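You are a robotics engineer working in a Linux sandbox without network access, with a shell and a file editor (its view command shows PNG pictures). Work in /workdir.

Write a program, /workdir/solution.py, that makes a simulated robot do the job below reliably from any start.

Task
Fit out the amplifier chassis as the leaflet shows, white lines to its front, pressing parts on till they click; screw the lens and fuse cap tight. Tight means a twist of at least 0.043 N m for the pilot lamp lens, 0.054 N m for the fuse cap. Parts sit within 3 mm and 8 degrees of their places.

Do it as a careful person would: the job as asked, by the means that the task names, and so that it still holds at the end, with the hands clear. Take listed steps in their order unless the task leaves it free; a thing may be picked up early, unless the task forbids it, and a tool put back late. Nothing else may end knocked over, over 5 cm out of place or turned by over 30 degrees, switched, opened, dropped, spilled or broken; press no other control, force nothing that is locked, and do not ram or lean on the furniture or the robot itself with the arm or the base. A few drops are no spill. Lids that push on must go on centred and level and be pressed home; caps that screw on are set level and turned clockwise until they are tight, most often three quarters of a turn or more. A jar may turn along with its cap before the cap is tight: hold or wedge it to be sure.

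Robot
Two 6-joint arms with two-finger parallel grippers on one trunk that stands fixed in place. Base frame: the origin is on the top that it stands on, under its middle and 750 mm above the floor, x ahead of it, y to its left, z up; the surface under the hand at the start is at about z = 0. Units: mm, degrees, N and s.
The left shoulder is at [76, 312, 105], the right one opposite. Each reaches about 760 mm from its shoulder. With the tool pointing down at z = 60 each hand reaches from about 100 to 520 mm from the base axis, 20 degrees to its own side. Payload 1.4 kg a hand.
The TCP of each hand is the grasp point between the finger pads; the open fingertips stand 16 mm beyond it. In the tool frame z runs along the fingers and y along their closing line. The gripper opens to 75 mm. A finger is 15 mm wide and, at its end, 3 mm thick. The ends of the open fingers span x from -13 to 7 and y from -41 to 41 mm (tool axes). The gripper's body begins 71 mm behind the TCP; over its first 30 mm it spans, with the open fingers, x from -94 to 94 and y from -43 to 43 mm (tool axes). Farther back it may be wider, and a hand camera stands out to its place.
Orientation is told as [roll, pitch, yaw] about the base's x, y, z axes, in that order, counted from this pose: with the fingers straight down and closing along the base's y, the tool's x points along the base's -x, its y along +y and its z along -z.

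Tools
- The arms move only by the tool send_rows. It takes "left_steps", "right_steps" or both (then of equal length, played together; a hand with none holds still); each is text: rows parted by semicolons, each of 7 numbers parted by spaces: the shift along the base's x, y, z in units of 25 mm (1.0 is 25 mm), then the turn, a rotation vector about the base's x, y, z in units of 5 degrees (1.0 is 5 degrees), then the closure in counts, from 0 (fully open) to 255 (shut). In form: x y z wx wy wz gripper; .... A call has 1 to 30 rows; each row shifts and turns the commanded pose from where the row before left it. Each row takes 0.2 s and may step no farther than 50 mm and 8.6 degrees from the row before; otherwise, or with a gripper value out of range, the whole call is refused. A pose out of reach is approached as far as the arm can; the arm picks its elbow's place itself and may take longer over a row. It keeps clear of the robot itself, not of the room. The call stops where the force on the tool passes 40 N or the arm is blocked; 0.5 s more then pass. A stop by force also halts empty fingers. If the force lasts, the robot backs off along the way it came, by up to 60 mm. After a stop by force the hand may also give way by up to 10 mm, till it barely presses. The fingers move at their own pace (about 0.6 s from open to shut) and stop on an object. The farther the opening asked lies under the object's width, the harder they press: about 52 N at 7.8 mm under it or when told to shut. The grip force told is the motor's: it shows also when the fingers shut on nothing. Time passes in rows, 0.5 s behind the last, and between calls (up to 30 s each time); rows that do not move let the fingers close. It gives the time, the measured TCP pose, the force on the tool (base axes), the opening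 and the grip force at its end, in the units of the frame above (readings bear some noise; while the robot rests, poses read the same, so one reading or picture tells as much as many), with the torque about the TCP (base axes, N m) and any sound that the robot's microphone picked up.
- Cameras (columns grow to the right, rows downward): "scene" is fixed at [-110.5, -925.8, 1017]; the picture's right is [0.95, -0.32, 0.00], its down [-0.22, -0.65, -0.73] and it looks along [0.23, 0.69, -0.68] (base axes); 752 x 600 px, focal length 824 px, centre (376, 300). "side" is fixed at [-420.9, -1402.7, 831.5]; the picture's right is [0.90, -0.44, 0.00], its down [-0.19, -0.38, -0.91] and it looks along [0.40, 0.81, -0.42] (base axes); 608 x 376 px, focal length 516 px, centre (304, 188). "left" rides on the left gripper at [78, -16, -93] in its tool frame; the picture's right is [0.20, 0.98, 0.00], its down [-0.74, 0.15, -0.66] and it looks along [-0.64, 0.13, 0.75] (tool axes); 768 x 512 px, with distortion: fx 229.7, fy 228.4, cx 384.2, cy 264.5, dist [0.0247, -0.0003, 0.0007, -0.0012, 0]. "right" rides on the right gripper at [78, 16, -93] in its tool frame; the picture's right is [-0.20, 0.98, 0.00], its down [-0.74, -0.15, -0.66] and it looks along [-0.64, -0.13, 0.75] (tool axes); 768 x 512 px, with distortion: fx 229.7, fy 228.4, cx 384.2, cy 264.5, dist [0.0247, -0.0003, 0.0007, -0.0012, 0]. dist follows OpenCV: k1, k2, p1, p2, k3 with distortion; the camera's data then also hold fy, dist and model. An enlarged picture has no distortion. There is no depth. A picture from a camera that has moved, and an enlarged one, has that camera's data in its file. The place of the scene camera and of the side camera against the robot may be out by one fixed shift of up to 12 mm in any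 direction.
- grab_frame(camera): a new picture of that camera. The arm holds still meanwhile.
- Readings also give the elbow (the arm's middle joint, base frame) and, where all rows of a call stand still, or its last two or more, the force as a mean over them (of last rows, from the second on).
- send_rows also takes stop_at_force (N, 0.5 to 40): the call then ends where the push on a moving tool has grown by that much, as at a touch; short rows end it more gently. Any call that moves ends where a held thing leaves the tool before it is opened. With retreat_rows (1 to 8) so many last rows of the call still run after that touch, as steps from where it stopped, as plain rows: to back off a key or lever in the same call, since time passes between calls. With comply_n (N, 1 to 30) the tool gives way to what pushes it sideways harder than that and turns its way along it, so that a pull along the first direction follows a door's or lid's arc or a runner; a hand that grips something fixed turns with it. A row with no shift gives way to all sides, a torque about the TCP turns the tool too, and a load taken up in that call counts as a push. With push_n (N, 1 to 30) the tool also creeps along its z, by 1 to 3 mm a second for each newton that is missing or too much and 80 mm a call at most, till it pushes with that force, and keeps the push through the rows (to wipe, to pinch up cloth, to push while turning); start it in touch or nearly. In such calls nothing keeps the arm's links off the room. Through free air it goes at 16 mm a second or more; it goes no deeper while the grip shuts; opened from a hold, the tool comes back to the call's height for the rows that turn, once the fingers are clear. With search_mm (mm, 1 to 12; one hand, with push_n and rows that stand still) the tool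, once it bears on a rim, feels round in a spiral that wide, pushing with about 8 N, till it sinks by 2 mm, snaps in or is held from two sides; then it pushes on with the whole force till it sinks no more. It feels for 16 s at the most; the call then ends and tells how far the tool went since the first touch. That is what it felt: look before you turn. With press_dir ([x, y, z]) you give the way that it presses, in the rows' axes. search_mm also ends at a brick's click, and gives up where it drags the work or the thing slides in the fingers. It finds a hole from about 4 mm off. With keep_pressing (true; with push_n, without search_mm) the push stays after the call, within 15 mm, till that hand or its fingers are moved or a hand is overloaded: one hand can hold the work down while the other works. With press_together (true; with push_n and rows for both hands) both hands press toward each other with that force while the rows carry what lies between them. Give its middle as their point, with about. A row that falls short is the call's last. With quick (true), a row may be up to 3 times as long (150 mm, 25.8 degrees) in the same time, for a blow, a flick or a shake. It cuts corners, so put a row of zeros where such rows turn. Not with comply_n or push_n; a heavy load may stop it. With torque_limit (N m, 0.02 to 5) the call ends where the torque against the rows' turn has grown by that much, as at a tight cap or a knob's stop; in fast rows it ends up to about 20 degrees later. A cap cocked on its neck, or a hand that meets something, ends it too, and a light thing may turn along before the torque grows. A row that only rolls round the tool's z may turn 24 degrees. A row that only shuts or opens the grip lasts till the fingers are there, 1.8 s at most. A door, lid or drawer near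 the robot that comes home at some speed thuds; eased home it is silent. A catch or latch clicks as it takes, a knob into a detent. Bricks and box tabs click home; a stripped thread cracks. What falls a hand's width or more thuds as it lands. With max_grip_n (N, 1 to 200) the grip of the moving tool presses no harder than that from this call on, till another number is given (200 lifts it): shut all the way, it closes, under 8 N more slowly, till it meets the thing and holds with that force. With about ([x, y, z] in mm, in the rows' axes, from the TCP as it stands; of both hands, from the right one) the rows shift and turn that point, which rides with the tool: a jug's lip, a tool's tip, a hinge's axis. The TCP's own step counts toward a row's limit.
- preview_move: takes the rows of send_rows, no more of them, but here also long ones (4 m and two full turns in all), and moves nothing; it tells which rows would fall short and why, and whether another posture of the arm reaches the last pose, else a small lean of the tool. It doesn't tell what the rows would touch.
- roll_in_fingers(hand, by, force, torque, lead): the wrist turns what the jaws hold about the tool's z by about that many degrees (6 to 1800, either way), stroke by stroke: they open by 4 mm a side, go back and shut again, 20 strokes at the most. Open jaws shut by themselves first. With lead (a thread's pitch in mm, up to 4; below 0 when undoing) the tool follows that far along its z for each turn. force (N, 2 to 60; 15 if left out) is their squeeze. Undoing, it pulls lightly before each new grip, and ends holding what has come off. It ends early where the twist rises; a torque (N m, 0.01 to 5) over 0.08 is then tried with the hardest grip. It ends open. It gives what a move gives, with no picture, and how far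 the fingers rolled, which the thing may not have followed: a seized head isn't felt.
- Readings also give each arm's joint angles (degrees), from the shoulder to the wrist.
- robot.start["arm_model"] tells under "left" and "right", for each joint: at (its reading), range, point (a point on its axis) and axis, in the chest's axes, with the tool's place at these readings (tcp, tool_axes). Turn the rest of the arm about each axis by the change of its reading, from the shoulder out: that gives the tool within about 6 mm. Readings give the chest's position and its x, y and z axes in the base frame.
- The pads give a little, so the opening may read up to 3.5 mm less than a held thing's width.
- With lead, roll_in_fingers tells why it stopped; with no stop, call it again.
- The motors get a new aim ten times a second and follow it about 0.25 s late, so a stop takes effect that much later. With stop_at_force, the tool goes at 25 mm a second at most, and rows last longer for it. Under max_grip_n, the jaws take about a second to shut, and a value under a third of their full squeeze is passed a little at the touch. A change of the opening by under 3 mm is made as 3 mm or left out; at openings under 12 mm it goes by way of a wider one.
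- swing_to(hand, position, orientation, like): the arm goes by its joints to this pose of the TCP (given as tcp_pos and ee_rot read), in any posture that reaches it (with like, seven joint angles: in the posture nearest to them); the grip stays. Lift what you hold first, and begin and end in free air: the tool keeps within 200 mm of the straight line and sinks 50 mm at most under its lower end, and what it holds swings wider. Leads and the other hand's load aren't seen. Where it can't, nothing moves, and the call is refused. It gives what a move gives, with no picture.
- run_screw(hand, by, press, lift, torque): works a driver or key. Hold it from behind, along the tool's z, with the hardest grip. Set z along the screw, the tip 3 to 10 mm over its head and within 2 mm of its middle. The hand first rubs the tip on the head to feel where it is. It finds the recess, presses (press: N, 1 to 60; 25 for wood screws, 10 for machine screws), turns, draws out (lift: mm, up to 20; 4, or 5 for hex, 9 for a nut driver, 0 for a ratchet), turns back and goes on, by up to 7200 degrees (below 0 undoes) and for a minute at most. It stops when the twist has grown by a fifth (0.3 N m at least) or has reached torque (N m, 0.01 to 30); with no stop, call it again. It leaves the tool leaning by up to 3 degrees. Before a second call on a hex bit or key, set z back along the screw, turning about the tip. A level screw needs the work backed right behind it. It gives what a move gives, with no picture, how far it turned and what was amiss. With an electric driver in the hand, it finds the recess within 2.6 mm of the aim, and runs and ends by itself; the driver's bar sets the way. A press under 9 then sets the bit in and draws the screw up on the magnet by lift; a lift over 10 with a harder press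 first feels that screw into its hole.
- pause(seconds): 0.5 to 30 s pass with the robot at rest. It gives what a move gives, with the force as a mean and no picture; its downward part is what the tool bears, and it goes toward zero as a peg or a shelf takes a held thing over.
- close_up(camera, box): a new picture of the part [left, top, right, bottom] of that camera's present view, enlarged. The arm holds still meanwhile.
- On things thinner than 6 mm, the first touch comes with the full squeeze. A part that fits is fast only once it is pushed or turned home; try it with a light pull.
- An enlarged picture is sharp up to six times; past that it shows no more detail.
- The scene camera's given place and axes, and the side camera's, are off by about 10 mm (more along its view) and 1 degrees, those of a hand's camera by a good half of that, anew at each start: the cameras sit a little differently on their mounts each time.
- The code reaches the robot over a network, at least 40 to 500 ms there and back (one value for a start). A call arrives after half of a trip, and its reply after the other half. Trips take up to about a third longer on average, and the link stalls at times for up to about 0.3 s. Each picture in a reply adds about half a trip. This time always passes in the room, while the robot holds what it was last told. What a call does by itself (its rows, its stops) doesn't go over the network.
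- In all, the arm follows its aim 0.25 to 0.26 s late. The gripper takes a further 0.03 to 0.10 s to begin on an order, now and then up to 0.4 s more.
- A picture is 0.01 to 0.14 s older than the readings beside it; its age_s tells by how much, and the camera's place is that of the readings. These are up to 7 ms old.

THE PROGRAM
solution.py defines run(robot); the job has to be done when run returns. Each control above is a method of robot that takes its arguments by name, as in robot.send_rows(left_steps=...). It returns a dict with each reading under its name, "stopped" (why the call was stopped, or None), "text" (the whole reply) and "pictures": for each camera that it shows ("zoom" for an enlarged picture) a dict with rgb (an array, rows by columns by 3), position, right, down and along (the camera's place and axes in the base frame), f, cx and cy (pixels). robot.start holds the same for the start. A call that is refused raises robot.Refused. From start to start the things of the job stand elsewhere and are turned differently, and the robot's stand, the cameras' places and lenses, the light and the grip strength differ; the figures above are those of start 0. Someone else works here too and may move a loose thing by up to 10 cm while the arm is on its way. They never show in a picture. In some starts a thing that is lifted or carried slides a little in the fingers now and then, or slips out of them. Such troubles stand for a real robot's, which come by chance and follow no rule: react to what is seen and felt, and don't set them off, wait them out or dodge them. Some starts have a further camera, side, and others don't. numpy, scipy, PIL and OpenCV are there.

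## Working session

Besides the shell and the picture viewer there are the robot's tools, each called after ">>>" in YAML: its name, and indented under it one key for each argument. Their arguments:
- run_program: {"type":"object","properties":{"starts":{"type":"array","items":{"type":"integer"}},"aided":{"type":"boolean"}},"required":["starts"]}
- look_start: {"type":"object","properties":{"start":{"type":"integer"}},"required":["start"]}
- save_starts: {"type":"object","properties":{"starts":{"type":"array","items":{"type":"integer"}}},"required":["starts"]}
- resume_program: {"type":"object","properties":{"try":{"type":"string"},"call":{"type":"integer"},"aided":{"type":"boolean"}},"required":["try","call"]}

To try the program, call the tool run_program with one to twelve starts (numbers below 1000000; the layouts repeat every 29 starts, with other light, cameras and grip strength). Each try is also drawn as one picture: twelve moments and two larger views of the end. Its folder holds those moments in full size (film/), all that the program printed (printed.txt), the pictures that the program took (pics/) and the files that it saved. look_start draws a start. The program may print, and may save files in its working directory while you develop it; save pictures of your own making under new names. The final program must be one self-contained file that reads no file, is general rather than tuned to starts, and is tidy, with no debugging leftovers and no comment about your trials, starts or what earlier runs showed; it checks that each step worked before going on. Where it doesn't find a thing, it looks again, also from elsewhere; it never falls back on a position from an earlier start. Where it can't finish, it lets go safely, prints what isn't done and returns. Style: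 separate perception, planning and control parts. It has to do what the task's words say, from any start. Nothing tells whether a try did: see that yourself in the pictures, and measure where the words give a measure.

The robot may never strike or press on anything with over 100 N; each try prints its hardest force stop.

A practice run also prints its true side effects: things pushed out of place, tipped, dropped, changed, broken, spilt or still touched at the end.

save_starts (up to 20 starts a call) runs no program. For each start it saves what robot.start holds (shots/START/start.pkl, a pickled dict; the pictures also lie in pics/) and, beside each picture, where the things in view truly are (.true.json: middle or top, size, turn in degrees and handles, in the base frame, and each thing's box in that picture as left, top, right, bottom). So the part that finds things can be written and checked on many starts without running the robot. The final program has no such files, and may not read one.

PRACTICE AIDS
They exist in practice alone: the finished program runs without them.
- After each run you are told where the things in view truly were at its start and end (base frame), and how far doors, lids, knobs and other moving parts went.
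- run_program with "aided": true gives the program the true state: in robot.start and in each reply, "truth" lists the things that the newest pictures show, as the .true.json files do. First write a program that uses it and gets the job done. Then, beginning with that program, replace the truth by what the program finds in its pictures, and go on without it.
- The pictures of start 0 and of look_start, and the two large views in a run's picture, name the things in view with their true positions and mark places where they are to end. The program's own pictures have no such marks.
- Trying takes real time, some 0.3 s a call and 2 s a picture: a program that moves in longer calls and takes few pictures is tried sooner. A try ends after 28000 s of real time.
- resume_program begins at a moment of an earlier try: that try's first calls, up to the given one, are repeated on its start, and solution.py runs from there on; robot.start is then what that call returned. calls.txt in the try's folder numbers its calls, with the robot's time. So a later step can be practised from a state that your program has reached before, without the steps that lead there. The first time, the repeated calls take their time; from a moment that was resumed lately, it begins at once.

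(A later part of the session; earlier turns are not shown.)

```bash
cd /workdir; cat src/g_moves.py
```

```text
# ======================================================================================
# Planning: the next move for a part. It goes to its seat if one hold suits both ends. Else it
# is stood upright where a hand can take it from above, or first laid down where that can be done.
# All costs are in the same units, of which one more move costs MOVE.
# ======================================================================================

MOVE = 12.0
ROLL = 9.0  # how far a part may roll when it is laid down
NUDGING_TURNS = tool_turns((0, 12, 25, 38, 50, 60), 15)
SPINS = np.arange(0, 360, 15)
TURNS = np.array([pose(rot(EZ * angle)) for angle in SPINS])
SUMS = (np.arange(len(SPINS))[:, None] + np.arange(len(SPINS))) % len(SPINS)


def grips_at(spin, lean, height, deep, aside):
    """Poses of the tool in a part's frame: it leans from the part's axis, and the axis at this
    height passes so deep beyond the TCP and so far aside from it."""
    grips = np.tile(np.eye(4), (len(spin), 1, 1))
    grips[:, :3, :3] = Rotation.from_euler("ZY", np.column_stack([spin, lean]), degrees=True).as_matrix() @ TOOL_DOWN
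    grips[:, :3, 3] = np.outer(height, EZ) + np.einsum("nij,nj->ni", grips[:, :3, :3], np.column_stack([1 + 0 * deep, aside, -deep]))
    return grips


def end_grips_at(spin, lean, height, deep, aside):
    """Like grips_at, but the fingers close along the axis, one way round or the other by the sign of lean."""
    grips = np.tile(np.eye(4), (len(spin), 1, 1))
    grips[:, :3, :3] = Rotation.from_euler("ZX", np.column_stack([spin, np.where(lean > 0, 90, -90)]), degrees=True).as_matrix()
    grips[:, :3, 3] = np.outer(height, EZ) + np.einsum("nij,nj->ni", grips[:, :3, :3], np.column_stack([1 + aside, 0 * deep, -deep]))
    return grips


class Holds:
    """Ways to hold a kind of part, short of a turn round its axis.

    For each: the tool's pose in the part's frame, how far it leans from the axis, the gap, the width
    that the fingers have to pass, and a cost, which is infinite if the pads would not bear."""

    def __init__(self, kind, grips):
        heights = np.arange(0.25, kind.length, 0.5)
        x, _, z = np.einsum("nji,nhj->inh", grips[:, :3, :3], np.outer(heights, EZ) - grips[:, None, :3, 3])
        radii, nearby = (kind.girth(heights) * ((z < 16 + spare) & (x < 7 + spare) & (x > finger_edge(z) - spare)) for spare in (0, 4.0))
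        touched = (radii > radii.max(1, keepdims=True) - 0.5) & (radii > 0)
        count = np.maximum(touched.sum(1), 1)
        deep = np.where(touched, z, 16).min(1)
        endwise = np.abs(grips[:, 2, 1]) > 0.7
        self.grips, self.gaps = grips, np.where(endwise, kind.length, 2 * radii.max(1))
        self.widths = np.where(endwise, kind.length, 2 * kind.radius)
        self.leans = np.round(np.degrees(np.arccos(np.clip(-grips[:, 2, 2], -1, 1))))
        self.costs = 60 / np.minimum(count, 50) + 5 * (self.gaps < 1.4 * kind.radius) + 4 * (2 * nearby.max(1) > self.gaps + 1)
        self.costs += (self.leans > 30) * (np.abs(touched @ heights / count - kind.length / 2) / 25 + 0.15 * np.maximum(deep - 6, 0))
        self.costs[(count < 8) | (z.min(1) < -48) | (deep > 13.2) | (np.where(touched, z, -99).max(1) < 4)] = np.inf
        self.costs[endwise] = 20 / np.maximum(np.min([7 - x, x - finger_edge(z), 16 - z], 0)[endwise, 0], 0.1)


@functools.lru_cache(maxsize=None)
def usual_grips(kind):
    rows = []
    for lean in [0] + [sign * lean for lean in (12, 25, 40, 50, 57, 66, 78, 90, 105, 120, 135) for sign in (1, -1)]:
        step = 7.0 if kind.length > 35 else 3.0 if abs(lean) > 30 else 1.5
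        rows += [(0, lean, height, deep, 0) for height in np.arange(kind.length - 2, 2, -step) for deep in (11, 6.5)[:1 + (abs(lean) > 30)]]
    grips = grips_at(*np.array(rows).T)
    return grips[np.isfinite(Holds(kind, grips).costs)]


def way_back(kind, grip):
    """How far the tool has to draw back from a grip for its fingertips to be well off the part."""
    if angle_between(grip[:3, 2], -EZ) > 30:
        return 38.0
    return kind.length - grip[2, 3] + 16 + 8


class Move:
    """An arm takes a part with the tool at grip, in the part's frame, and brings it to the pose place.

    With a stroke, the closed fingertips only nudge the part, by going through these shifts."""

    def __init__(self, cost, arm=None, part=None, grip=None, gap=0.0, opening=0.0, place=None, stroke=None):
        self.cost, self.arm, self.part, self.grip, self.stroke = cost, arm, part, grip, stroke
        self.gap, self.opening, self.place, self.seated = gap, opening, place, False

    def tool_at_end(self, held):
        """The tool's pose that brings the part to its place, if the part has the pose held in the tool frame."""
        R = self.place[:3, :3]
        if not (self.seated and self.part.kind.line):
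            comes = (self.place @ self.grip @ held)[:3, :3]
            R = align(comes[:, 2], R[:, 2]) @ comes
        return pose(R, self.place[:3, 3]) @ inv(held)


def cheapest(moves):
    return min(moves, key=lambda move: move.cost, default=Move(np.inf))


class Planner:
    """Plans for one part and its seat. rooms holds what each arm has to keep clear of.

    whim spreads the costs at random, so that a move that has failed need not be chosen again."""

    def __init__(self, rooms, ground, part, seat, whim, random, spare=12.0):
        self.rooms, self.ground, self.part, self.seat, self.kind = rooms, ground, part, seat, part.kind
        self.spare, self.whim, self.random = spare, whim, random
        self.holds, self.takes = Holds(part.kind, usual_grips(part.kind)), {}
        straight = np.flatnonzero(self.holds.leans <= (0 if seat.lead else 12 if seat.pressed else 25 if part.tilt < 30 else 66))
        self.fits = {arm: self._fits(arm, straight) for arm in rooms}
        self.least_fit = min(fit.min(initial=3 * MOVE) for _, fit in self.fits.values())

    def room_for_hand(self, arm, tools, width):
        """For poses of the open hand: how far the joints keep from their limits, and the hand from the room."""
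        joints, room = arm.model.rough_joints(tools), self.rooms[arm]
        margin = arm.kinematics.margin(joints)
        groups = hand_groups(round(width + self.spare * (width > 0)), round(width - 1), arm.kinematics.sign_of_side)
        clear = np.full(margin.shape, -99.0)
        clear[margin > 0] = room.least_distance(tools[margin > 0], groups, 6.0)
        T, points = tools[clear > -3], arm.kinematics.wrist_points(joints[clear > -3])
        wrist = room.distances((points @ T[:, :3, :3].transpose(0, 2, 1) + T[:, None, :3, 3]).reshape(-1, 3)).min(1).reshape(-1, 4)
        clear[clear > -3] = np.minimum(clear[clear > -3], wrist.min(1) - LINK_RADIUS - 6)
        return margin, clear

    def _strain(self, arm, tools, width, among):
        """The cost of having the open hand at each of these poses; infinite where it cannot be."""
        tools, strain = tools[among], np.full(among.shape, np.inf)
        margin, clear = self.room_for_hand(arm, tools, width)
        stretch = np.maximum(np.linalg.norm(tools[:, :2, 3] - arm.foot[:2], axis=1) - 380, 0)
        ease = 0.25 * np.maximum(13 - margin, 0) + (stretch / 60) ** 2 + np.arccos(np.clip(-tools[:, 2, 2], -1, 1))
        strain[among] = np.where((margin > 5) & (clear > 0.7), 3 / (np.abs(clear) + 0.7) - 0.45, np.inf) + ease
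        return strain

    def _table(self, arm, T, chosen, rise=25.0):
        """The costs of the chosen holds (rows) at each turn (columns) on the part at a pose.

        The hand also has to rise from there and to draw back along its fingers."""
        tools, width = T @ TURNS @ self.holds.grips[chosen, None], self.holds.widths[chosen].max(initial=0)
        back, raised = tools.copy(), tools.copy()
        back[..., 3] -= tools[..., 2] * np.array([way_back(self.kind, grip) for grip in self.holds.grips[chosen]])[:, None, None]
        raised[..., 2, 3] += rise
        margin = np.minimum(*[arm.kinematics.margin(arm.model.rough_joints(poses)) for poses in (back, raised)])
        table = self._strain(arm, tools, width, margin > 4) + 0.2 * np.maximum(9 - margin, 0)
        return table + 0.3 * self._strain(arm, back, width, np.isfinite(table)) + self.whim * self.random.random(table.shape)

    def _fits(self, arm, chosen):
        """The holds with which an arm can seat the part, and their costs."""
        seat = self.seat
        table = self._table(arm, seat.pose(seat.home), chosen, seat.clear + 7 - seat.home)
        table += (self.holds.costs + self.holds.leans / 8)[chosen, None]
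        if seat.lead:
            beside = [[np.roll(np.isfinite(table), way * step, 1) for step in range(1, 17)] for way in (1, -1)]
            sweep = 15 * np.cumprod(beside, 1).sum((0, 1))
            table += np.where(sweep < 60, np.inf, 1200 / np.maximum(sweep, 1) - 5)
        elif self.kind.pins[0] and self.kind.line:
            table += 1.5 * (np.abs(wrap(SPINS - 180)) > 50)
        best = np.argsort(table.min(1))[:10]
        best = best[np.isfinite(table[best].min(1))]
        return chosen[best], table[best]

    def _misgivings(self, arm, tools):
        """The cost of poses that are like those in which an arm has failed to get the part."""
        costs = np.zeros(tools.shape[:-2])
        for T in [T for name, T in self.part.failures if name == arm.name]:
            apart = np.linalg.norm(tools[..., :3, 3] - T[:3, 3], axis=-1) / 30
            turned_away = np.linalg.norm(tools[..., :3, :3] - T[:3, :3], axis=(-2, -1))
            costs += 5 * np.exp(-apart ** 2 - turned_away ** 2)
        return costs

    def _takes(self, arm):
        """The costs of all holds on the part where it is."""
        if arm not in self.takes:
            table = self._table(arm, self.part.T, np.arange(len(self.holds.costs))) + self.holds.costs[:, None]
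            self.takes[arm] = table + self._misgivings(arm, self.part.T @ TURNS @ self.holds.grips[:, None])
        return self.takes[arm]

    def take_only_by(self, offers):
        """Lets the part be taken by these (arm, grip, cost) alone."""
        first = len(self.holds.grips)
        self.holds = Holds(self.kind, np.array([*self.holds.grips] + [grip for _, grip, _ in offers]))
        self.takes = {arm: np.full((len(self.holds.grips), len(SPINS)), np.inf) for arm in self.rooms}
        for row, (arm, _, cost) in enumerate(offers, first):
            self.takes[arm][row, 0] = cost
        return self

    def reach_in(self, endwise):
        """For a part that none of the usual holds can get at: seeks the clearest grips between and beside them,
        or those from end to end."""
        length = self.kind.length
        grips_for, width, heights = (end_grips_at, length, [length / 2] * 2) if endwise else (grips_at, 2 * self.kind.radius, (2, length - 2))
        low, high = vec(-180, -135, heights[0], 8, -4), vec(180, 135, heights[1], 13, 4)
        offers = []
        for arm in self.rooms if width + self.spare <= OPEN else ():
            guesses = self.random.uniform(low, high, (1500 if endwise else 12000, 5))
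            for step in range(7):
                grips = grips_for(*guesses.T)
                tools = self.part.T @ grips
                margin, clear = self.room_for_hand(arm, tools, width)
                back = np.minimum(*self.room_for_hand(arm, tools @ pose(p=-30 * EZ), width)) if step else margin
                costs = -3 * np.minimum(np.minimum(clear, margin - 6), back - 3) + self._misgivings(arm, tools)
                costs += Holds(self.kind, grips).costs if step else 0
                best = np.argsort(costs)[:40 if step else 150]
                found = [(arm, grips[i], costs[i] + 18) for i in best[:6] if clear[i] > -0.5 and min(margin[i], back[i]) > 0]
                spread = self.random.normal(size=(500, 5)) * (8, 8, 4, 1.5, 1.5) * 0.7 ** step
                guesses = np.concatenate([guesses[best], np.clip(guesses[self.random.choice(best, 500)] + spread, low, high)])
            offers += found
        return self.take_only_by(offers)

    def _move(self, arm, chosen, table, T, future):
        """The best move to the pose T, or to a turn of it, with the future costs of each turn."""
        if not len(chosen):
            return Move(np.inf)
        total = self._takes(arm)[chosen, :, None] + table[:, SUMS] + future
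        row, spin, turn = np.unravel_index(total.argmin(), total.shape)
        hold = chosen[row]
        return Move(total.min(), arm, self.part, TURNS[spin] @ self.holds.grips[hold], self.holds.gaps[hold],
                    self.holds.widths[hold] + self.spare, T @ TURNS[turn])

    def _best_takes(self, arm, count):
        """The cheapest holds on the part where it is, of as many different leans as may be."""
        costs, leans = self._takes(arm).min(1), self.holds.leans
        rank = costs + 0.5 * np.sum((leans == leans[:, None]) & (costs < costs[:, None]), 1)
        best = np.argsort(rank)[:count]
        return best[np.isfinite(costs[best])]

    def to_seat(self):
        if self.part.line_hidden:
            return Move(np.inf)
        turns = np.where(SPINS == 0, 0.0, np.inf if self.kind.line else 0.0)
        move = cheapest(self._move(arm, *self.fits[arm], self.seat.pose(self.seat.home), turns) for arm in self.rooms)
        move.seated = True
        return move

    def _onward(self, spot):
        """For the part upright at a spot, at each turn: the cost of getting it to its seat from there."""
        costs = np.full(len(SPINS), self.least_fit + 2 * MOVE + norm(spot - self.seat.place) / 25)
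        for arm, (chosen, fit) in self.fits.items():
            if len(chosen):
                table = self._table(arm, pose(p=spot), chosen)
                costs = np.minimum(costs, (fit[:, :, None] + table[:, SUMS]).min((0, 1)))
        if not self.kind.line:
            return np.full(len(SPINS), MOVE + costs.min())
        return MOVE + ndimage.gaussian_filter1d(costs, 1 if self.part.line_seen else 2.5, mode="wrap")

    def _spots(self, arm, size, count, along=0 * EX):
        """Free, flat places of this radius in an arm's reach, drawn out both ways along a vector.

        The best come first, each with a cost."""
        spots = np.stack(np.meshgrid(np.arange(-170, 131, 15.0), np.arange(-500, 521, 15.0), [0.0]), -1).reshape(-1, 3)
        spots[:, 2] = self.ground.under(spots)
        ends = [0 * along, along, -along] if along.any() else [along]
        around = self.ground.under(spots[:, None] + np.array([end + (size + 4) * level(a) for end in ends for a in range(0, 360, 30)]))
        spots = spots[np.all(around == spots[:, 2:], 1) & np.isin(spots[:, 2], (0, MAT_TOP, CHASSIS_TOP))]
        out = np.linalg.norm(spots - arm.foot, axis=1)
        spots = spots[(out > 150) & (out < 480)]
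        room = self.rooms[arm]
        beside = np.array([s.T[2, 3] + s.half[2] for s in room.solids]) > spots[:, 2:] + 1
        free = np.min([np.where(beside, room.distances(spots + end + 12 * EZ), np.inf).min(1) for end in ends], 0) - size
        costs = 0.05 * np.maximum(35 - free, 0) + 1.2 * (spots[:, 2] == 0) + 4 * (spots[:, 2] == CHASSIS_TOP)
        costs += np.linalg.norm(spots - self.part.middle, axis=1) / 250 + np.linalg.norm(spots - self.seat.place, axis=1) / 400
        picked = []
        for i in np.argsort(costs)[free[np.argsort(costs)] > 9]:
            if len(picked) < count and all(norm(spots[i] - spot) > 40 for spot, _ in picked):
                picked.append((spots[i], costs[i]))
        return picked

    def upright(self):
        best = Move(np.inf)
        for arm in self.rooms:
            chosen = self._best_takes(arm, 28)
            least = self._takes(arm).min() + MOVE + self.least_fit
            for spot, cost in self._spots(arm, self.kind.radius, 50) if len(chosen) else []:
                if np.isfinite(best.cost) and cost + least > best.cost - 0.8:
                    break
                table = self._table(arm, pose(p=spot), chosen)
                if np.isfinite(table).any():
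                    best = cheapest([best, self._move(arm, chosen, table, pose(p=spot), self._onward(spot) + cost)])
        return best

    def _raisings(self, arm):
        """The holds with which an arm can best stand the part up, and the costs of that."""
        holds = self.holds
        leaning = np.flatnonzero((holds.leans >= 50) & (holds.leans <= 57))
        leaning = leaning[np.argsort(holds.costs[leaning])][:24]
        costs = [self._table(arm, pose(p=spot), leaning).min(1) + cost for spot, cost in self._spots(arm, self.kind.radius, 20)]
        costs = np.min(costs, 0, initial=2 * MOVE) + holds.costs[leaning]
        best = np.argsort(costs)[:8]
        return leaning[best], costs[best]

    def laid_down(self):
        """The best move that leaves the part lying in a new way, so that an arm can stand it up even if it rolls."""
        kind, best = self.kind, Move(np.inf)
        raisings = {arm: self._raisings(arm) for arm in self.rooms}
        for arm, angle in itertools.product(self.rooms, range(0, 360, 30)):
            chosen, along = self._best_takes(arm, 12), level(angle) * (kind.length - kind.radius) / 2
            for spot, cost in self._spots(arm, kind.radius + ROLL / 2, 12, along) if len(chosen) else []:
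                axis = unit(level(angle) - kind.droop * EZ)
                T = placed(kind, spot - self.ground.gap(kind, spot[None], axis[None])[0] * EZ, axis, EZ).T
                if any(pose_gap(T, was)[0] < 30 and angle_between(along, was[:3, 2]) < 25 for was in self.part.history + [self.part.T]):
                    continue
                move = self._move(arm, chosen, self._table(arm, T, chosen), T, 2.5 * MOVE + cost)
                if move.cost < best.cost - 2:
                    rolled = [shifted(T, aside * level(angle + 90)) for aside in (-ROLL, ROLL)]
                    move.cost += min([2 * MOVE] + [max((self._table(raiser, at, holds).min(1) + costs).min() for at in rolled)
                                                   for raiser, (holds, costs) in raisings.items()])
                    best = cheapest([best, move])
        return best

    def _room_to_grip(self, T):
        """How well the open hand keeps clear in the clearest few of the usual holds on the part at a pose."""
        tools = T @ TURNS @ self.holds.grips[:, None]
        found = [self.room_for_hand(arm, tools, 2 * self.kind.radius) for arm in self.rooms]
        return np.sort([np.minimum(margin - 8, clear) for margin, clear in found], None)[-12:].mean()

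    def _way_to_room(self, way):
        """How far the lying part had best go along a way, and a cost, which is under zero if a hand can get at it there."""
        part, room = self.part, next(iter(self.rooms.values()))
        beside = np.array([s.T[2, 3] + s.half[2] for s in room.solids]) > part.middle[2] - self.kind.radius / 2
        balls, shifts, options = part.balls(), (0, 5, 10, 17, 25, 35, 46), [(np.inf, 0)]
        gaps = [(room.distances(balls[:, :3] + far * way)[:, beside].min(1) - balls[:, 3]).min() for far in shifts]
        for far, gap in zip(shifts[1:], gaps[1:]):
            if gap < min(gaps[0], 0) - 1.5 or options[-1][0] < -9:
                break
            fall = max(self.ground.gap(self.kind, part.middle[None] + far * way, part.axis[None])[0], 0)
            again = any(norm(part.middle + far * way - was) < 6 for was in part.nudged_from)
            options.append((far / 8 + 15 * again - 5 * min(self._room_to_grip(shifted(part.T, far * way - fall * EZ)), 3.5), far))
        return min(options)

    def _strokes(self, way, far):
        """Strokes along a way, over the lying part or from behind it.

        For each: where it starts, how far it bears down, its length, how much of that the part follows, and a cost."""
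        part, length = self.part, self.kind.length
        lengthwise, low = abs(way @ part.axis) > 0.7, -0.25 * self.kind.radius * EZ
        if lengthwise:
            yield part.middle - (length / 2 + 8) * way + low, 0.0, far + 12, 0.75, 2.0
        for share in (0.08, 0.3, 0.55, 0.8, 0.9):
            at, radius, aside = part.at(share * length), float(self.kind.girth(share * length)), abs(share - 0.55)
            if radius > 0.7 * self.kind.radius and lengthwise:
                yield at + radius * EZ, 4.5, far + 8, 0.75, 5 + 12 * aside
            elif radius > 0.7 * self.kind.radius:
                yield at + radius * EZ, 4.5, min(2 * far, 1.2 * radius + 4) + 8, 0.4, 12 * aside
            if not lengthwise:
                yield at - (radius + 7) * way + low, 0.0, far + 12, 0.75 - aside, 3 + 12 * aside

    def nudged(self):
        """The best stroke of the closed fingertips that moves a lying part toward where a hand can get at it."""
        part, best = self.part, Move(np.inf)
        tips = np.array([(x, y, 16.0) for x in (-8, 7) for y in (-3, 3)]) @ NUDGING_TURNS.transpose(0, 2, 1)
        lowest = tips[..., 2:] < tips[..., 2:].min(1, keepdims=True) + 0.5
        on_tip = np.array([pose(R, -tip) for R, tip in zip(NUDGING_TURNS, (tips * lowest).sum(1) / lowest.sum(1))])
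        ways = [level(heading(part.axis) + angle) for angle in (90, -90, 0, 180) if part.tilt > 70 and len(part.nudged_from) < 7]
        for (future, far), way in sorted(zip(map(self._way_to_room, ways), ways), key=lambda option: option[0]):
            for (start, bear, length, follows, cost), arm in itertools.product(self._strokes(way, far), self.rooms):
                if future + cost >= best.cost:
                    continue
                tools = pose(p=start) @ on_tip
                apart = Room(part.solids()).least_distance(tools, hand_groups(0, 0, arm.kinematics.sign_of_side), 6.0)
                strain = self._strain(arm, tools, 0, apart > (-5 if bear else 0))
                strain = np.maximum(strain, self._strain(arm, tools @ pose(p=-38 * EZ), 0, np.isfinite(strain)))
                costs = future + cost + self._misgivings(arm, tools) + self.whim * self.random.random(len(tools))
                for reach in np.linspace(min(length, 18), length, math.ceil(length / 12)):
                    strain = np.maximum(strain, self._strain(arm, pose(p=reach * way) @ tools, 0, np.isfinite(strain)))
                    total = costs + 1.5 * strain + 20 * (1 - reach / length)
                    bearing = [-bear * EZ] * 3 + [reach * way - bear * EZ] * 2
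                    stroke = [3 * EZ, *bearing, reach * way + 10 * EZ] if bear else [*bearing[2:], 0 * EZ]
                    best = cheapest([best, Move(total.min(), arm, part, inv(part.T) @ tools[total.argmin()],
                                                place=shifted(part.T, follows * reach * way), stroke=stroke)])
        return best


def next_move(planners, steps=(Planner.to_seat, Planner.upright, Planner.laid_down)):
    """The best move of the first sort that any of these planners finds."""
    for step in steps:
        move = cheapest(step(planner) for planner in planners)
        if np.isfinite(move.cost):
            return move
    return None
```

```bash
cd /workdir; cat src/j_job.py
```

```text
# ======================================================================================
# Control: taking, putting down and fitting the parts
# ======================================================================================

HOVER = 7.0
PROMISING = 10.0  # the cost up to which a nudge is better than a cramped grip
TIGHT = 0.1  # N m; well over what the lens and the cap need
SCREW_GRIP, END_GRIP, FULL_GRIP = {LENS: 18, CAP: 32}, 20, 200  # N
# How a part is rubbed over a rim, try after try: the strokes' heading, half their length, half their spread, the force.
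RUBS = ((0, 7.5, 2.8, 1.5), (90, 7.5, 3.6, 1.5), (45, 9, 4.2, 0.7), (135, 9, 4.2, 2.5), (0, 9, 5.5, 1.0))


def zigzag(angle, stroke, spread):
    return [stroke * (abs((i + 2) % 8 - 4) / 2 - 1) * level(angle) + spread * (i / 13 - 1) * level(angle + 90) for i in range(27)]


class Job:
    def __init__(self, robot):
        self.cell, self.seats = Cell(robot), seats_in_order()
        self.whim, self.stumped, self.random = 0.0, 0, np.random.default_rng(0)

    # -- choosing

    def planner(self, part, seat, spare=12.0):
        cell = self.cell
        rooms = {arm: Room(cell.things(arm, part) + cell.other(arm).solids(cell.other(arm).rest_posture)) for arm in cell.arms}
        return Planner(rooms, cell.ground, part, seat, self.whim, self.random, spare)

    def loose(self, kind):
        return [part for part in self.cell.parts if part.kind is kind and not part.fitted]

    def choose(self, seat):
        """The next move toward filling a seat."""
        if not self.loose(seat.kind) and not self.cell.search(seat.kind, self.cell.last_seen[seat.kind], leans=LEANS):
            raise GiveUp(f"no {seat.kind.name} is to be seen")
        def planners(spare=12.0):
            return [self.planner(part, seat, spare) for part in self.loose(seat.kind)]

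        def reaching(spare):
            return [planner.reach_in(endwise) for endwise in (False, True) for planner in planners(spare)]

        move = next_move(planners())
        if move is None:
            move = next_move(planners(), [Planner.nudged])
            if move is None or move.cost > PROMISING:
                move = next_move(reaching(12.0)) or next_move(reaching(7.0)) or move
        if move is None:
            self.stumped += 1
            for part in self.loose(seat.kind):
                self.cell.look_round_for(part)
            raise (Setback if self.stumped < 6 else GiveUp)(f"no way is found to take a {seat.kind.name}")
        return move

    def allows(self, move, tool):
        """Whether the hand that makes a move can be at a pose."""
        arm, cell = move.arm, self.cell
        clearance, q = Clearance(arm.model, Room(cell.things(arm, move.part)), move.opening), arm.model.joints(tool)
        return arm.kinematics.margin(q) > 2.5 and clearance.of_arm(q) > -1.5

    # -- taking

    def grip(self, move, harder=1.0):
        arm, kind = move.arm, move.part.kind
        endwise = move.gap == kind.length
        arm.grip(move.part, harder * (END_GRIP if endwise else SCREW_GRIP.get(kind, FULL_GRIP)))
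        if not (0.85 if endwise else 0.55) * move.gap < arm.gap < max(move.gap, 2 * kind.radius) + 3:
            arm.release(move.opening)
            raise Setback(f"the fingers did not close on the {kind.name}")

    def approach(self, move):
        """Brings the hand before the part and has a close look; gives the tool's pose on the part,
        or None if the move has to be planned anew."""
        arm, part, cell = move.arm, move.part, self.cell
        back = pose(p=-way_back(part.kind, move.grip) * EZ)
        before = Part(part.kind, part.T)
        cell.rest(cell.other(arm))
        cell.travel(arm, arm.posture(part.T @ move.grip @ back), move.opening)
        vouched, part.vouched = part.vouched, False
        if not cell.look_again(arm, part) and not vouched:
            cell.look_round_for(part)
            return None
        if move.seated and part.kind.line and not part.line_seen:
            part.line_hidden = not cell.look_for_line(arm, part)
            return None
        tool = shifted(turned(before.T, rotvec(align(before.axis, part.axis)), before.middle), part.middle - before.middle) @ move.grip
        if (norm(part.middle - before.middle) > 8 or angle_between(part.axis, before.axis) > 12
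                or not self.allows(move, tool) or not self.allows(move, move.tool_at_end(inv(tool) @ part.T))):
            return None
        arm.aim = arm.read
        arm.glide(tool @ back)
        return tool

    def nudge(self, move, tool):
        """Moves a lying part with the closed fingertips."""
        arm, part, before = move.arm, move.part, move.part.middle
        part.nudged_from.append(before)
        first, *others = [shifted(tool, shift) for shift in move.stroke]
        if arm.close_in(first):
            arm.glide(*others, stride=2.0)
        part.T = move.place
        self.cell.get_clear(arm)
        if not self.cell.look_again(arm, part):
            self.cell.look_round_for(part)
        elif norm(part.middle - before) < 3:
            part.failures.append((arm.name, tool))

    def take(self, move, tool):
        """Grips and lifts the part."""
        arm, part = move.arm, move.part
        try:
            if not arm.close_in(tool):
                raise Setback(f"the fingers met something on their way to the {part.kind.name}")
            self.grip(move)
        except Setback:
            part.failures.append((arm.name, tool))
            raise
        part.line_seen, part.line_hidden = part.line_seen and part.tilt < 30, False
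        part.history.append(part.T)
        arm.glide(*way_out(self.cell.clearance(arm), arm.tool, part), stride=6.0)

    # -- putting down

    def bring(self, move, height):
        """Carries the part to this height over its place and looks at it; gives the tool's pose for the place."""
        arm = move.arm
        self.cell.travel(arm, arm.posture(shifted(move.tool_at_end(arm.held), height * EZ)))
        self.cell.look_in_hand(arm)
        tool = move.tool_at_end(arm.held)
        if not self.allows(move, tool):
            raise Setback(f"the {move.part.kind.name} has slid in the fingers")
        arm.aim = arm.read
        return tool

    def let_go(self, move, gently=False):
        arm = move.arm
        back = way_back(move.part.kind, inv(arm.held))
        arm.release(move.opening, gently)
        away = arm.aimed @ pose(p=-back * EZ)
        if arm.reaches(away):
            arm.glide(away)
        else:
            self.cell.get_clear(arm)

    def touch_down(self, arm, tool, deepest):
        """Aims at a pose and then ever deeper till the held part bears on something, and leaves it resting there."""
        arm.glide(tool, stride=4.0)
        for depth in range(4, deepest + 1, 4):
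            before = arm.tool[2, 3]
            arm.glide(shifted(tool, -depth * EZ), stride=4.0)
            if arm.tool[2, 3] > before - 2:
                break
        arm.glide(shifted(tool, (arm.tool[2, 3] - tool[2, 3] - 0.3) * EZ))

    def park(self, move):
        self.touch_down(move.arm, self.bring(move, 14.0), 20)
        self.let_go(move, gently=True)

    def put_down(self, arm, seat):
        """Puts a held part down wherever its present hold allows."""
        self.cell.get_clear(arm)
        self.cell.look_in_hand(arm)
        planner = self.planner(arm.part, seat).take_only_by([(arm, inv(arm.held), 0.0)])
        move = next_move([planner], (Planner.upright, Planner.laid_down))
        if move is None:
            raise Setback(f"no place is found for the {arm.part.kind.name}")
        self.park(move)

    # -- fitting

    def is_caught(self, arm, tool_at):
        """Whether something round the held part keeps it from going to and fro."""
        middle, way, ends = tool_at(arm.part.T[2, 3] + 1.2), level(heading(arm.tool[:3, 0])), []
        for side in (7, -7):
            arm.glide(shifted(middle, side * way), stride=5.0)
            ends.append(arm.part.T[:3, 3] @ way)
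        arm.glide(middle, shifted(middle, -5 * EZ), stride=5.0)
        return ends[0] - ends[1] < 6.5

    def slip_past(self, arm, tool_at, seat, rim, wary):
        """Lowers the held part onto a rim and rubs it to and fro there till it sinks; gives whether it has.

        If wary, its height alone is not trusted to tell that it has sunk at once."""
        part = arm.part
        arm.glide(tool_at(rim - 7), stride=3.5)
        touch, facing = part.T[2, 3], heading(arm.tool[:3, 0])
        sunk = (touch < rim - 4.8 and not wary) or (touch < rim - 1.8 and self.is_caught(arm, tool_at))
        for angle, stroke, spread, force in RUBS:
            if not sunk:
                arm.rub([shifted(tool_at(touch), shift) for shift in zigzag(facing + angle, stroke, spread) + [0 * EX]], force)
                sunk = part.T[2, 3] < touch - 2.7 or (part.T[2, 3] < rim - 1.8 and self.is_caught(arm, tool_at))
        return (sunk or self.is_caught(arm, tool_at)) and norm((part.T[:3, 3] - seat.place)[:2]) < part.kind.radius + 2

    def press_home(self, arm, tool_at, seat):
        """Presses ever harder till the part clicks; gives whether it has."""
        for force in (12, 20, 28, 35, 41, 47):
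            if arm.clicked or not arm.press(arm.posture(tool_at(arm.part.T[2, 3])), force):
                break
        arm.glide(tool_at(max(arm.part.T[2, 3], seat.home)))
        return arm.clicked

    def sweep(self, move, tool, seat):
        """How far the open hand can turn about a seat's axis from a pose, backward and forward."""
        arm = move.arm
        hand = Clearance(arm.model, Room(self.cell.things(arm, move.part)), move.opening - 4)

        def free(angle):
            T = turned(tool, angle * EZ, seat.place)
            return arm.kinematics.margin(arm.model.joints(T)) > 5 and hand.of_hand(T) > min(hand.of_hand(tool) - 0.5, 2.0)

        first, last = (next((angle for angle in range(0, 240 * way, 4 * way) if not free(angle + 4 * way)), 240 * way) for way in (1, -1))
        if first - last < 36:
            raise Setback(f"there is no room to turn the {move.part.kind.name}")
        return first, last

    def screw(self, move, tool_at, seat):
        """Turns the part clockwise, stroke by stroke, till it is tight; gives whether it is."""
        arm, part = move.arm, move.part
        start = arm.part.T[2, 3]
        first, last = self.sweep(move, tool_at(seat.home + 1), seat)
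        angle, done = 0.0, 0.0

        def height(done):
            return max(start - seat.lead * done / 360, seat.home)

        def at(angle, done, over=0.0):
            return turned(tool_at(height(done) + over), angle * EZ, seat.place)

        while done < 2400:
            stops = 0
            while angle > last + 8 and stops < 2:
                push = -4.0 if done < 300 else -2.0
                stopped = arm.twist([at(a, done + angle - a, push) for a in np.arange(angle - 6, last - 1, -6)], TIGHT)
                turn = (angle - heading((arm.tool @ inv(tool_at(0)))[:3, 0]) + 30) % 360 - 30
                angle, done = angle - turn, done + turn
                if not stopped:
                    break
                stops = stops + 1 if turn < 20 else 1
            arm.glide(at(angle, done))
            if stops == 2:
                return done > 300
            arm.release(move.opening - 4)
            arm.glide(*[at(a, done, 3.0) for a in np.linspace(angle, first, math.ceil((first - angle) / 8.2) + 1)], at(first, done))
            arm.settle(at(first, done), 1.0, 2)
            part.T, angle = seat.pose(height(done)), first
            self.grip(move, 1 if done < 1400 else 1.5)
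        return False

    def lower(self, arm, tool_at, seat):
        self.touch_down(arm, tool_at(seat.home), 4)
        return arm.part.T[2, 3] < seat.home + 4

    def make_fast(self, move, tool_at, seat):
        if seat.lead:
            return self.screw(move, tool_at, seat)
        return (self.press_home if seat.pressed else self.lower)(move.arm, tool_at, seat)

    def is_stuck(self, arm, tool_at):
        """Pulls lightly at the held part; gives whether it stays where it is."""
        height = arm.part.T[2, 3]
        arm.glide(tool_at(height + 8), stride=3.0)
        if arm.part.T[2, 3] > height + 3:
            return False
        arm.glide(tool_at(height))
        return True

    def grip_anew(self, move, tool_at):
        """Lets a part that is wedged on its seat right itself, and grips it again."""
        arm, part = move.arm, move.part
        arm.release(arm.gap + 6)
        arm.settle(tool_at(part.T[2, 3]))
        self.grip(move)

    def fit(self, move, seat):
        """Brings the held part to its seat and makes it fast there."""
        arm, part = move.arm, move.part
        if seat.lead:
            back = self.sweep(move, move.tool_at_end(arm.held), seat)[0]
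            move.place = turned(move.place, (back - 4) * EZ, seat.place)
        for wary in (seat.lead > 0, True):
            tool = self.bring(move, seat.clear + HOVER - seat.home)
            if part.kind.line and not part.line_seen:
                raise Setback(f"the {part.kind.name}'s white line is not to be seen")

            def tool_at(height):
                return shifted(tool, (height - seat.home) * EZ)

            arm.glide(tool_at(seat.clear + 3))
            arm.settle(tool_at(seat.clear + 3))
            arm.clicked = False
            fast = all(self.slip_past(arm, tool_at, seat, rim, wary) for rim in seat.rims) and self.make_fast(move, tool_at, seat)
            if not fast and self.is_stuck(arm, tool_at):
                self.grip_anew(move, tool_at)
                fast = self.make_fast(move, tool_at, seat) or (part.T[2, 3] < seat.home + 2.5 and self.is_stuck(arm, tool_at))
            if fast:
                self.let_go(move)
                part.T, part.fitted = pose(rot(EZ * heading(part.T[:3, 0])), seat.pose(seat.home)[:3, 3]), True
                return self.check(arm, part)
            self.draw_off(arm, tool_at, seat)
        part.line_seen = False
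        raise Setback(f"the {part.kind.name} does not go onto the {seat.name}")

    def draw_off(self, arm, tool_at, seat):
        """Lifts the held part off a seat that it has not gone home on."""
        for pull in (0, 12, 24):
            arm.glide(tool_at(seat.clear + HOVER + pull), stride=4.0)
            if arm.part.T[2, 3] > seat.clear - 2:
                return
        arm.glide(tool_at(arm.part.T[2, 3]))
        arm.release(arm.gap + 12)
        raise GiveUp(f"the {seat.kind.name} is stuck on the {seat.name}, but not home")

    def check(self, arm, part):
        """Sees that a part has stayed on its seat; it counts as loose again if it is found elsewhere."""
        cell = self.cell
        if find_in_place(part, [cell.look_at(arm, part)]):
            return
        for lean in LEANS[1:]:
            if cell.aim(arm, part.middle, 190, lean) and find_in_place(part, [cell.look_at(arm, part)]):
                return
        known = list(cell.parts)
        cell.look_round_for(part)
        if not any(other.kind is part.kind and norm(other.middle - part.middle) > 12 for other in cell.parts if other not in known):
            cell.parts = known

    # -- the whole job

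    def recover(self, seat):
        """Gets both hands empty and into free air after a setback."""
        for arm in self.cell.arms:
            part = arm.part
            if part and arm.gap < 0.5 * arm.held_gap:
                arm.part = None
                self.cell.look_round_for(part)
            elif part:
                self.put_down(arm, seat)
            else:
                self.cell.get_clear(arm)

    def fill(self, seat):
        self.whim, self.stumped, troubled = 0.0, 0, False
        for _ in range(24):
            try:
                if troubled:
                    self.recover(seat)
                troubled = False
                move = self.choose(seat)
                tool = self.approach(move)
                if tool is None:
                    self.whim += 0.2
                elif move.stroke is not None:
                    self.nudge(move, tool)
                else:
                    self.take(move, tool)
                    self.fit(move, seat) if move.seated else self.park(move)
                if move.part.fitted and move.part in self.cell.parts:
                    return
            except Setback as setback:
                print(f"{seat.kind.name}: {setback}")
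                self.whim, troubled = self.whim + 0.7, True
        raise GiveUp(f"the {seat.kind.name} could not be fitted")

    def run(self):
        self.cell.unfold()
        for arm in self.cell.arms:
            self.cell.survey(arm)
        for arm in self.cell.arms:
            self.cell.complete_survey(arm)
        while self.seats:
            self.fill(self.seats[0])
            self.seats.pop(0)

    def drop_off(self, arm):
        """Lowers the held part straight down onto whatever is there, and lets go."""
        self.touch_down(arm, arm.tool, 200)
        arm.release(arm.gap + 12)
        arm.glide(shifted(arm.aimed, 30 * EZ))

    def finish(self):
        """Lets go safely of what is still held, and takes the hands away."""
        for arm in self.cell.arms:
            steps = [lambda: arm.part and self.put_down(arm, self.seats[0]), lambda: arm.part and self.drop_off(arm),
                     lambda: self.cell.rest(arm)]
            for step in steps:
                try:
                    step()
                except Setback as setback:
                    print(f"While clearing away: {setback}.")


def run(robot):
    cv2.setNumThreads(1)
    job = Job(robot)
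    try:
        job.run()
    except (Setback, GiveUp) as reason:
        print(f"Stopped: {reason}.")
    finally:
        job.finish()
    print("Not done: " + "; ".join(f"{seat.kind.name} on the {seat.name}" for seat in job.seats) if job.seats else "All parts are fitted.")
```

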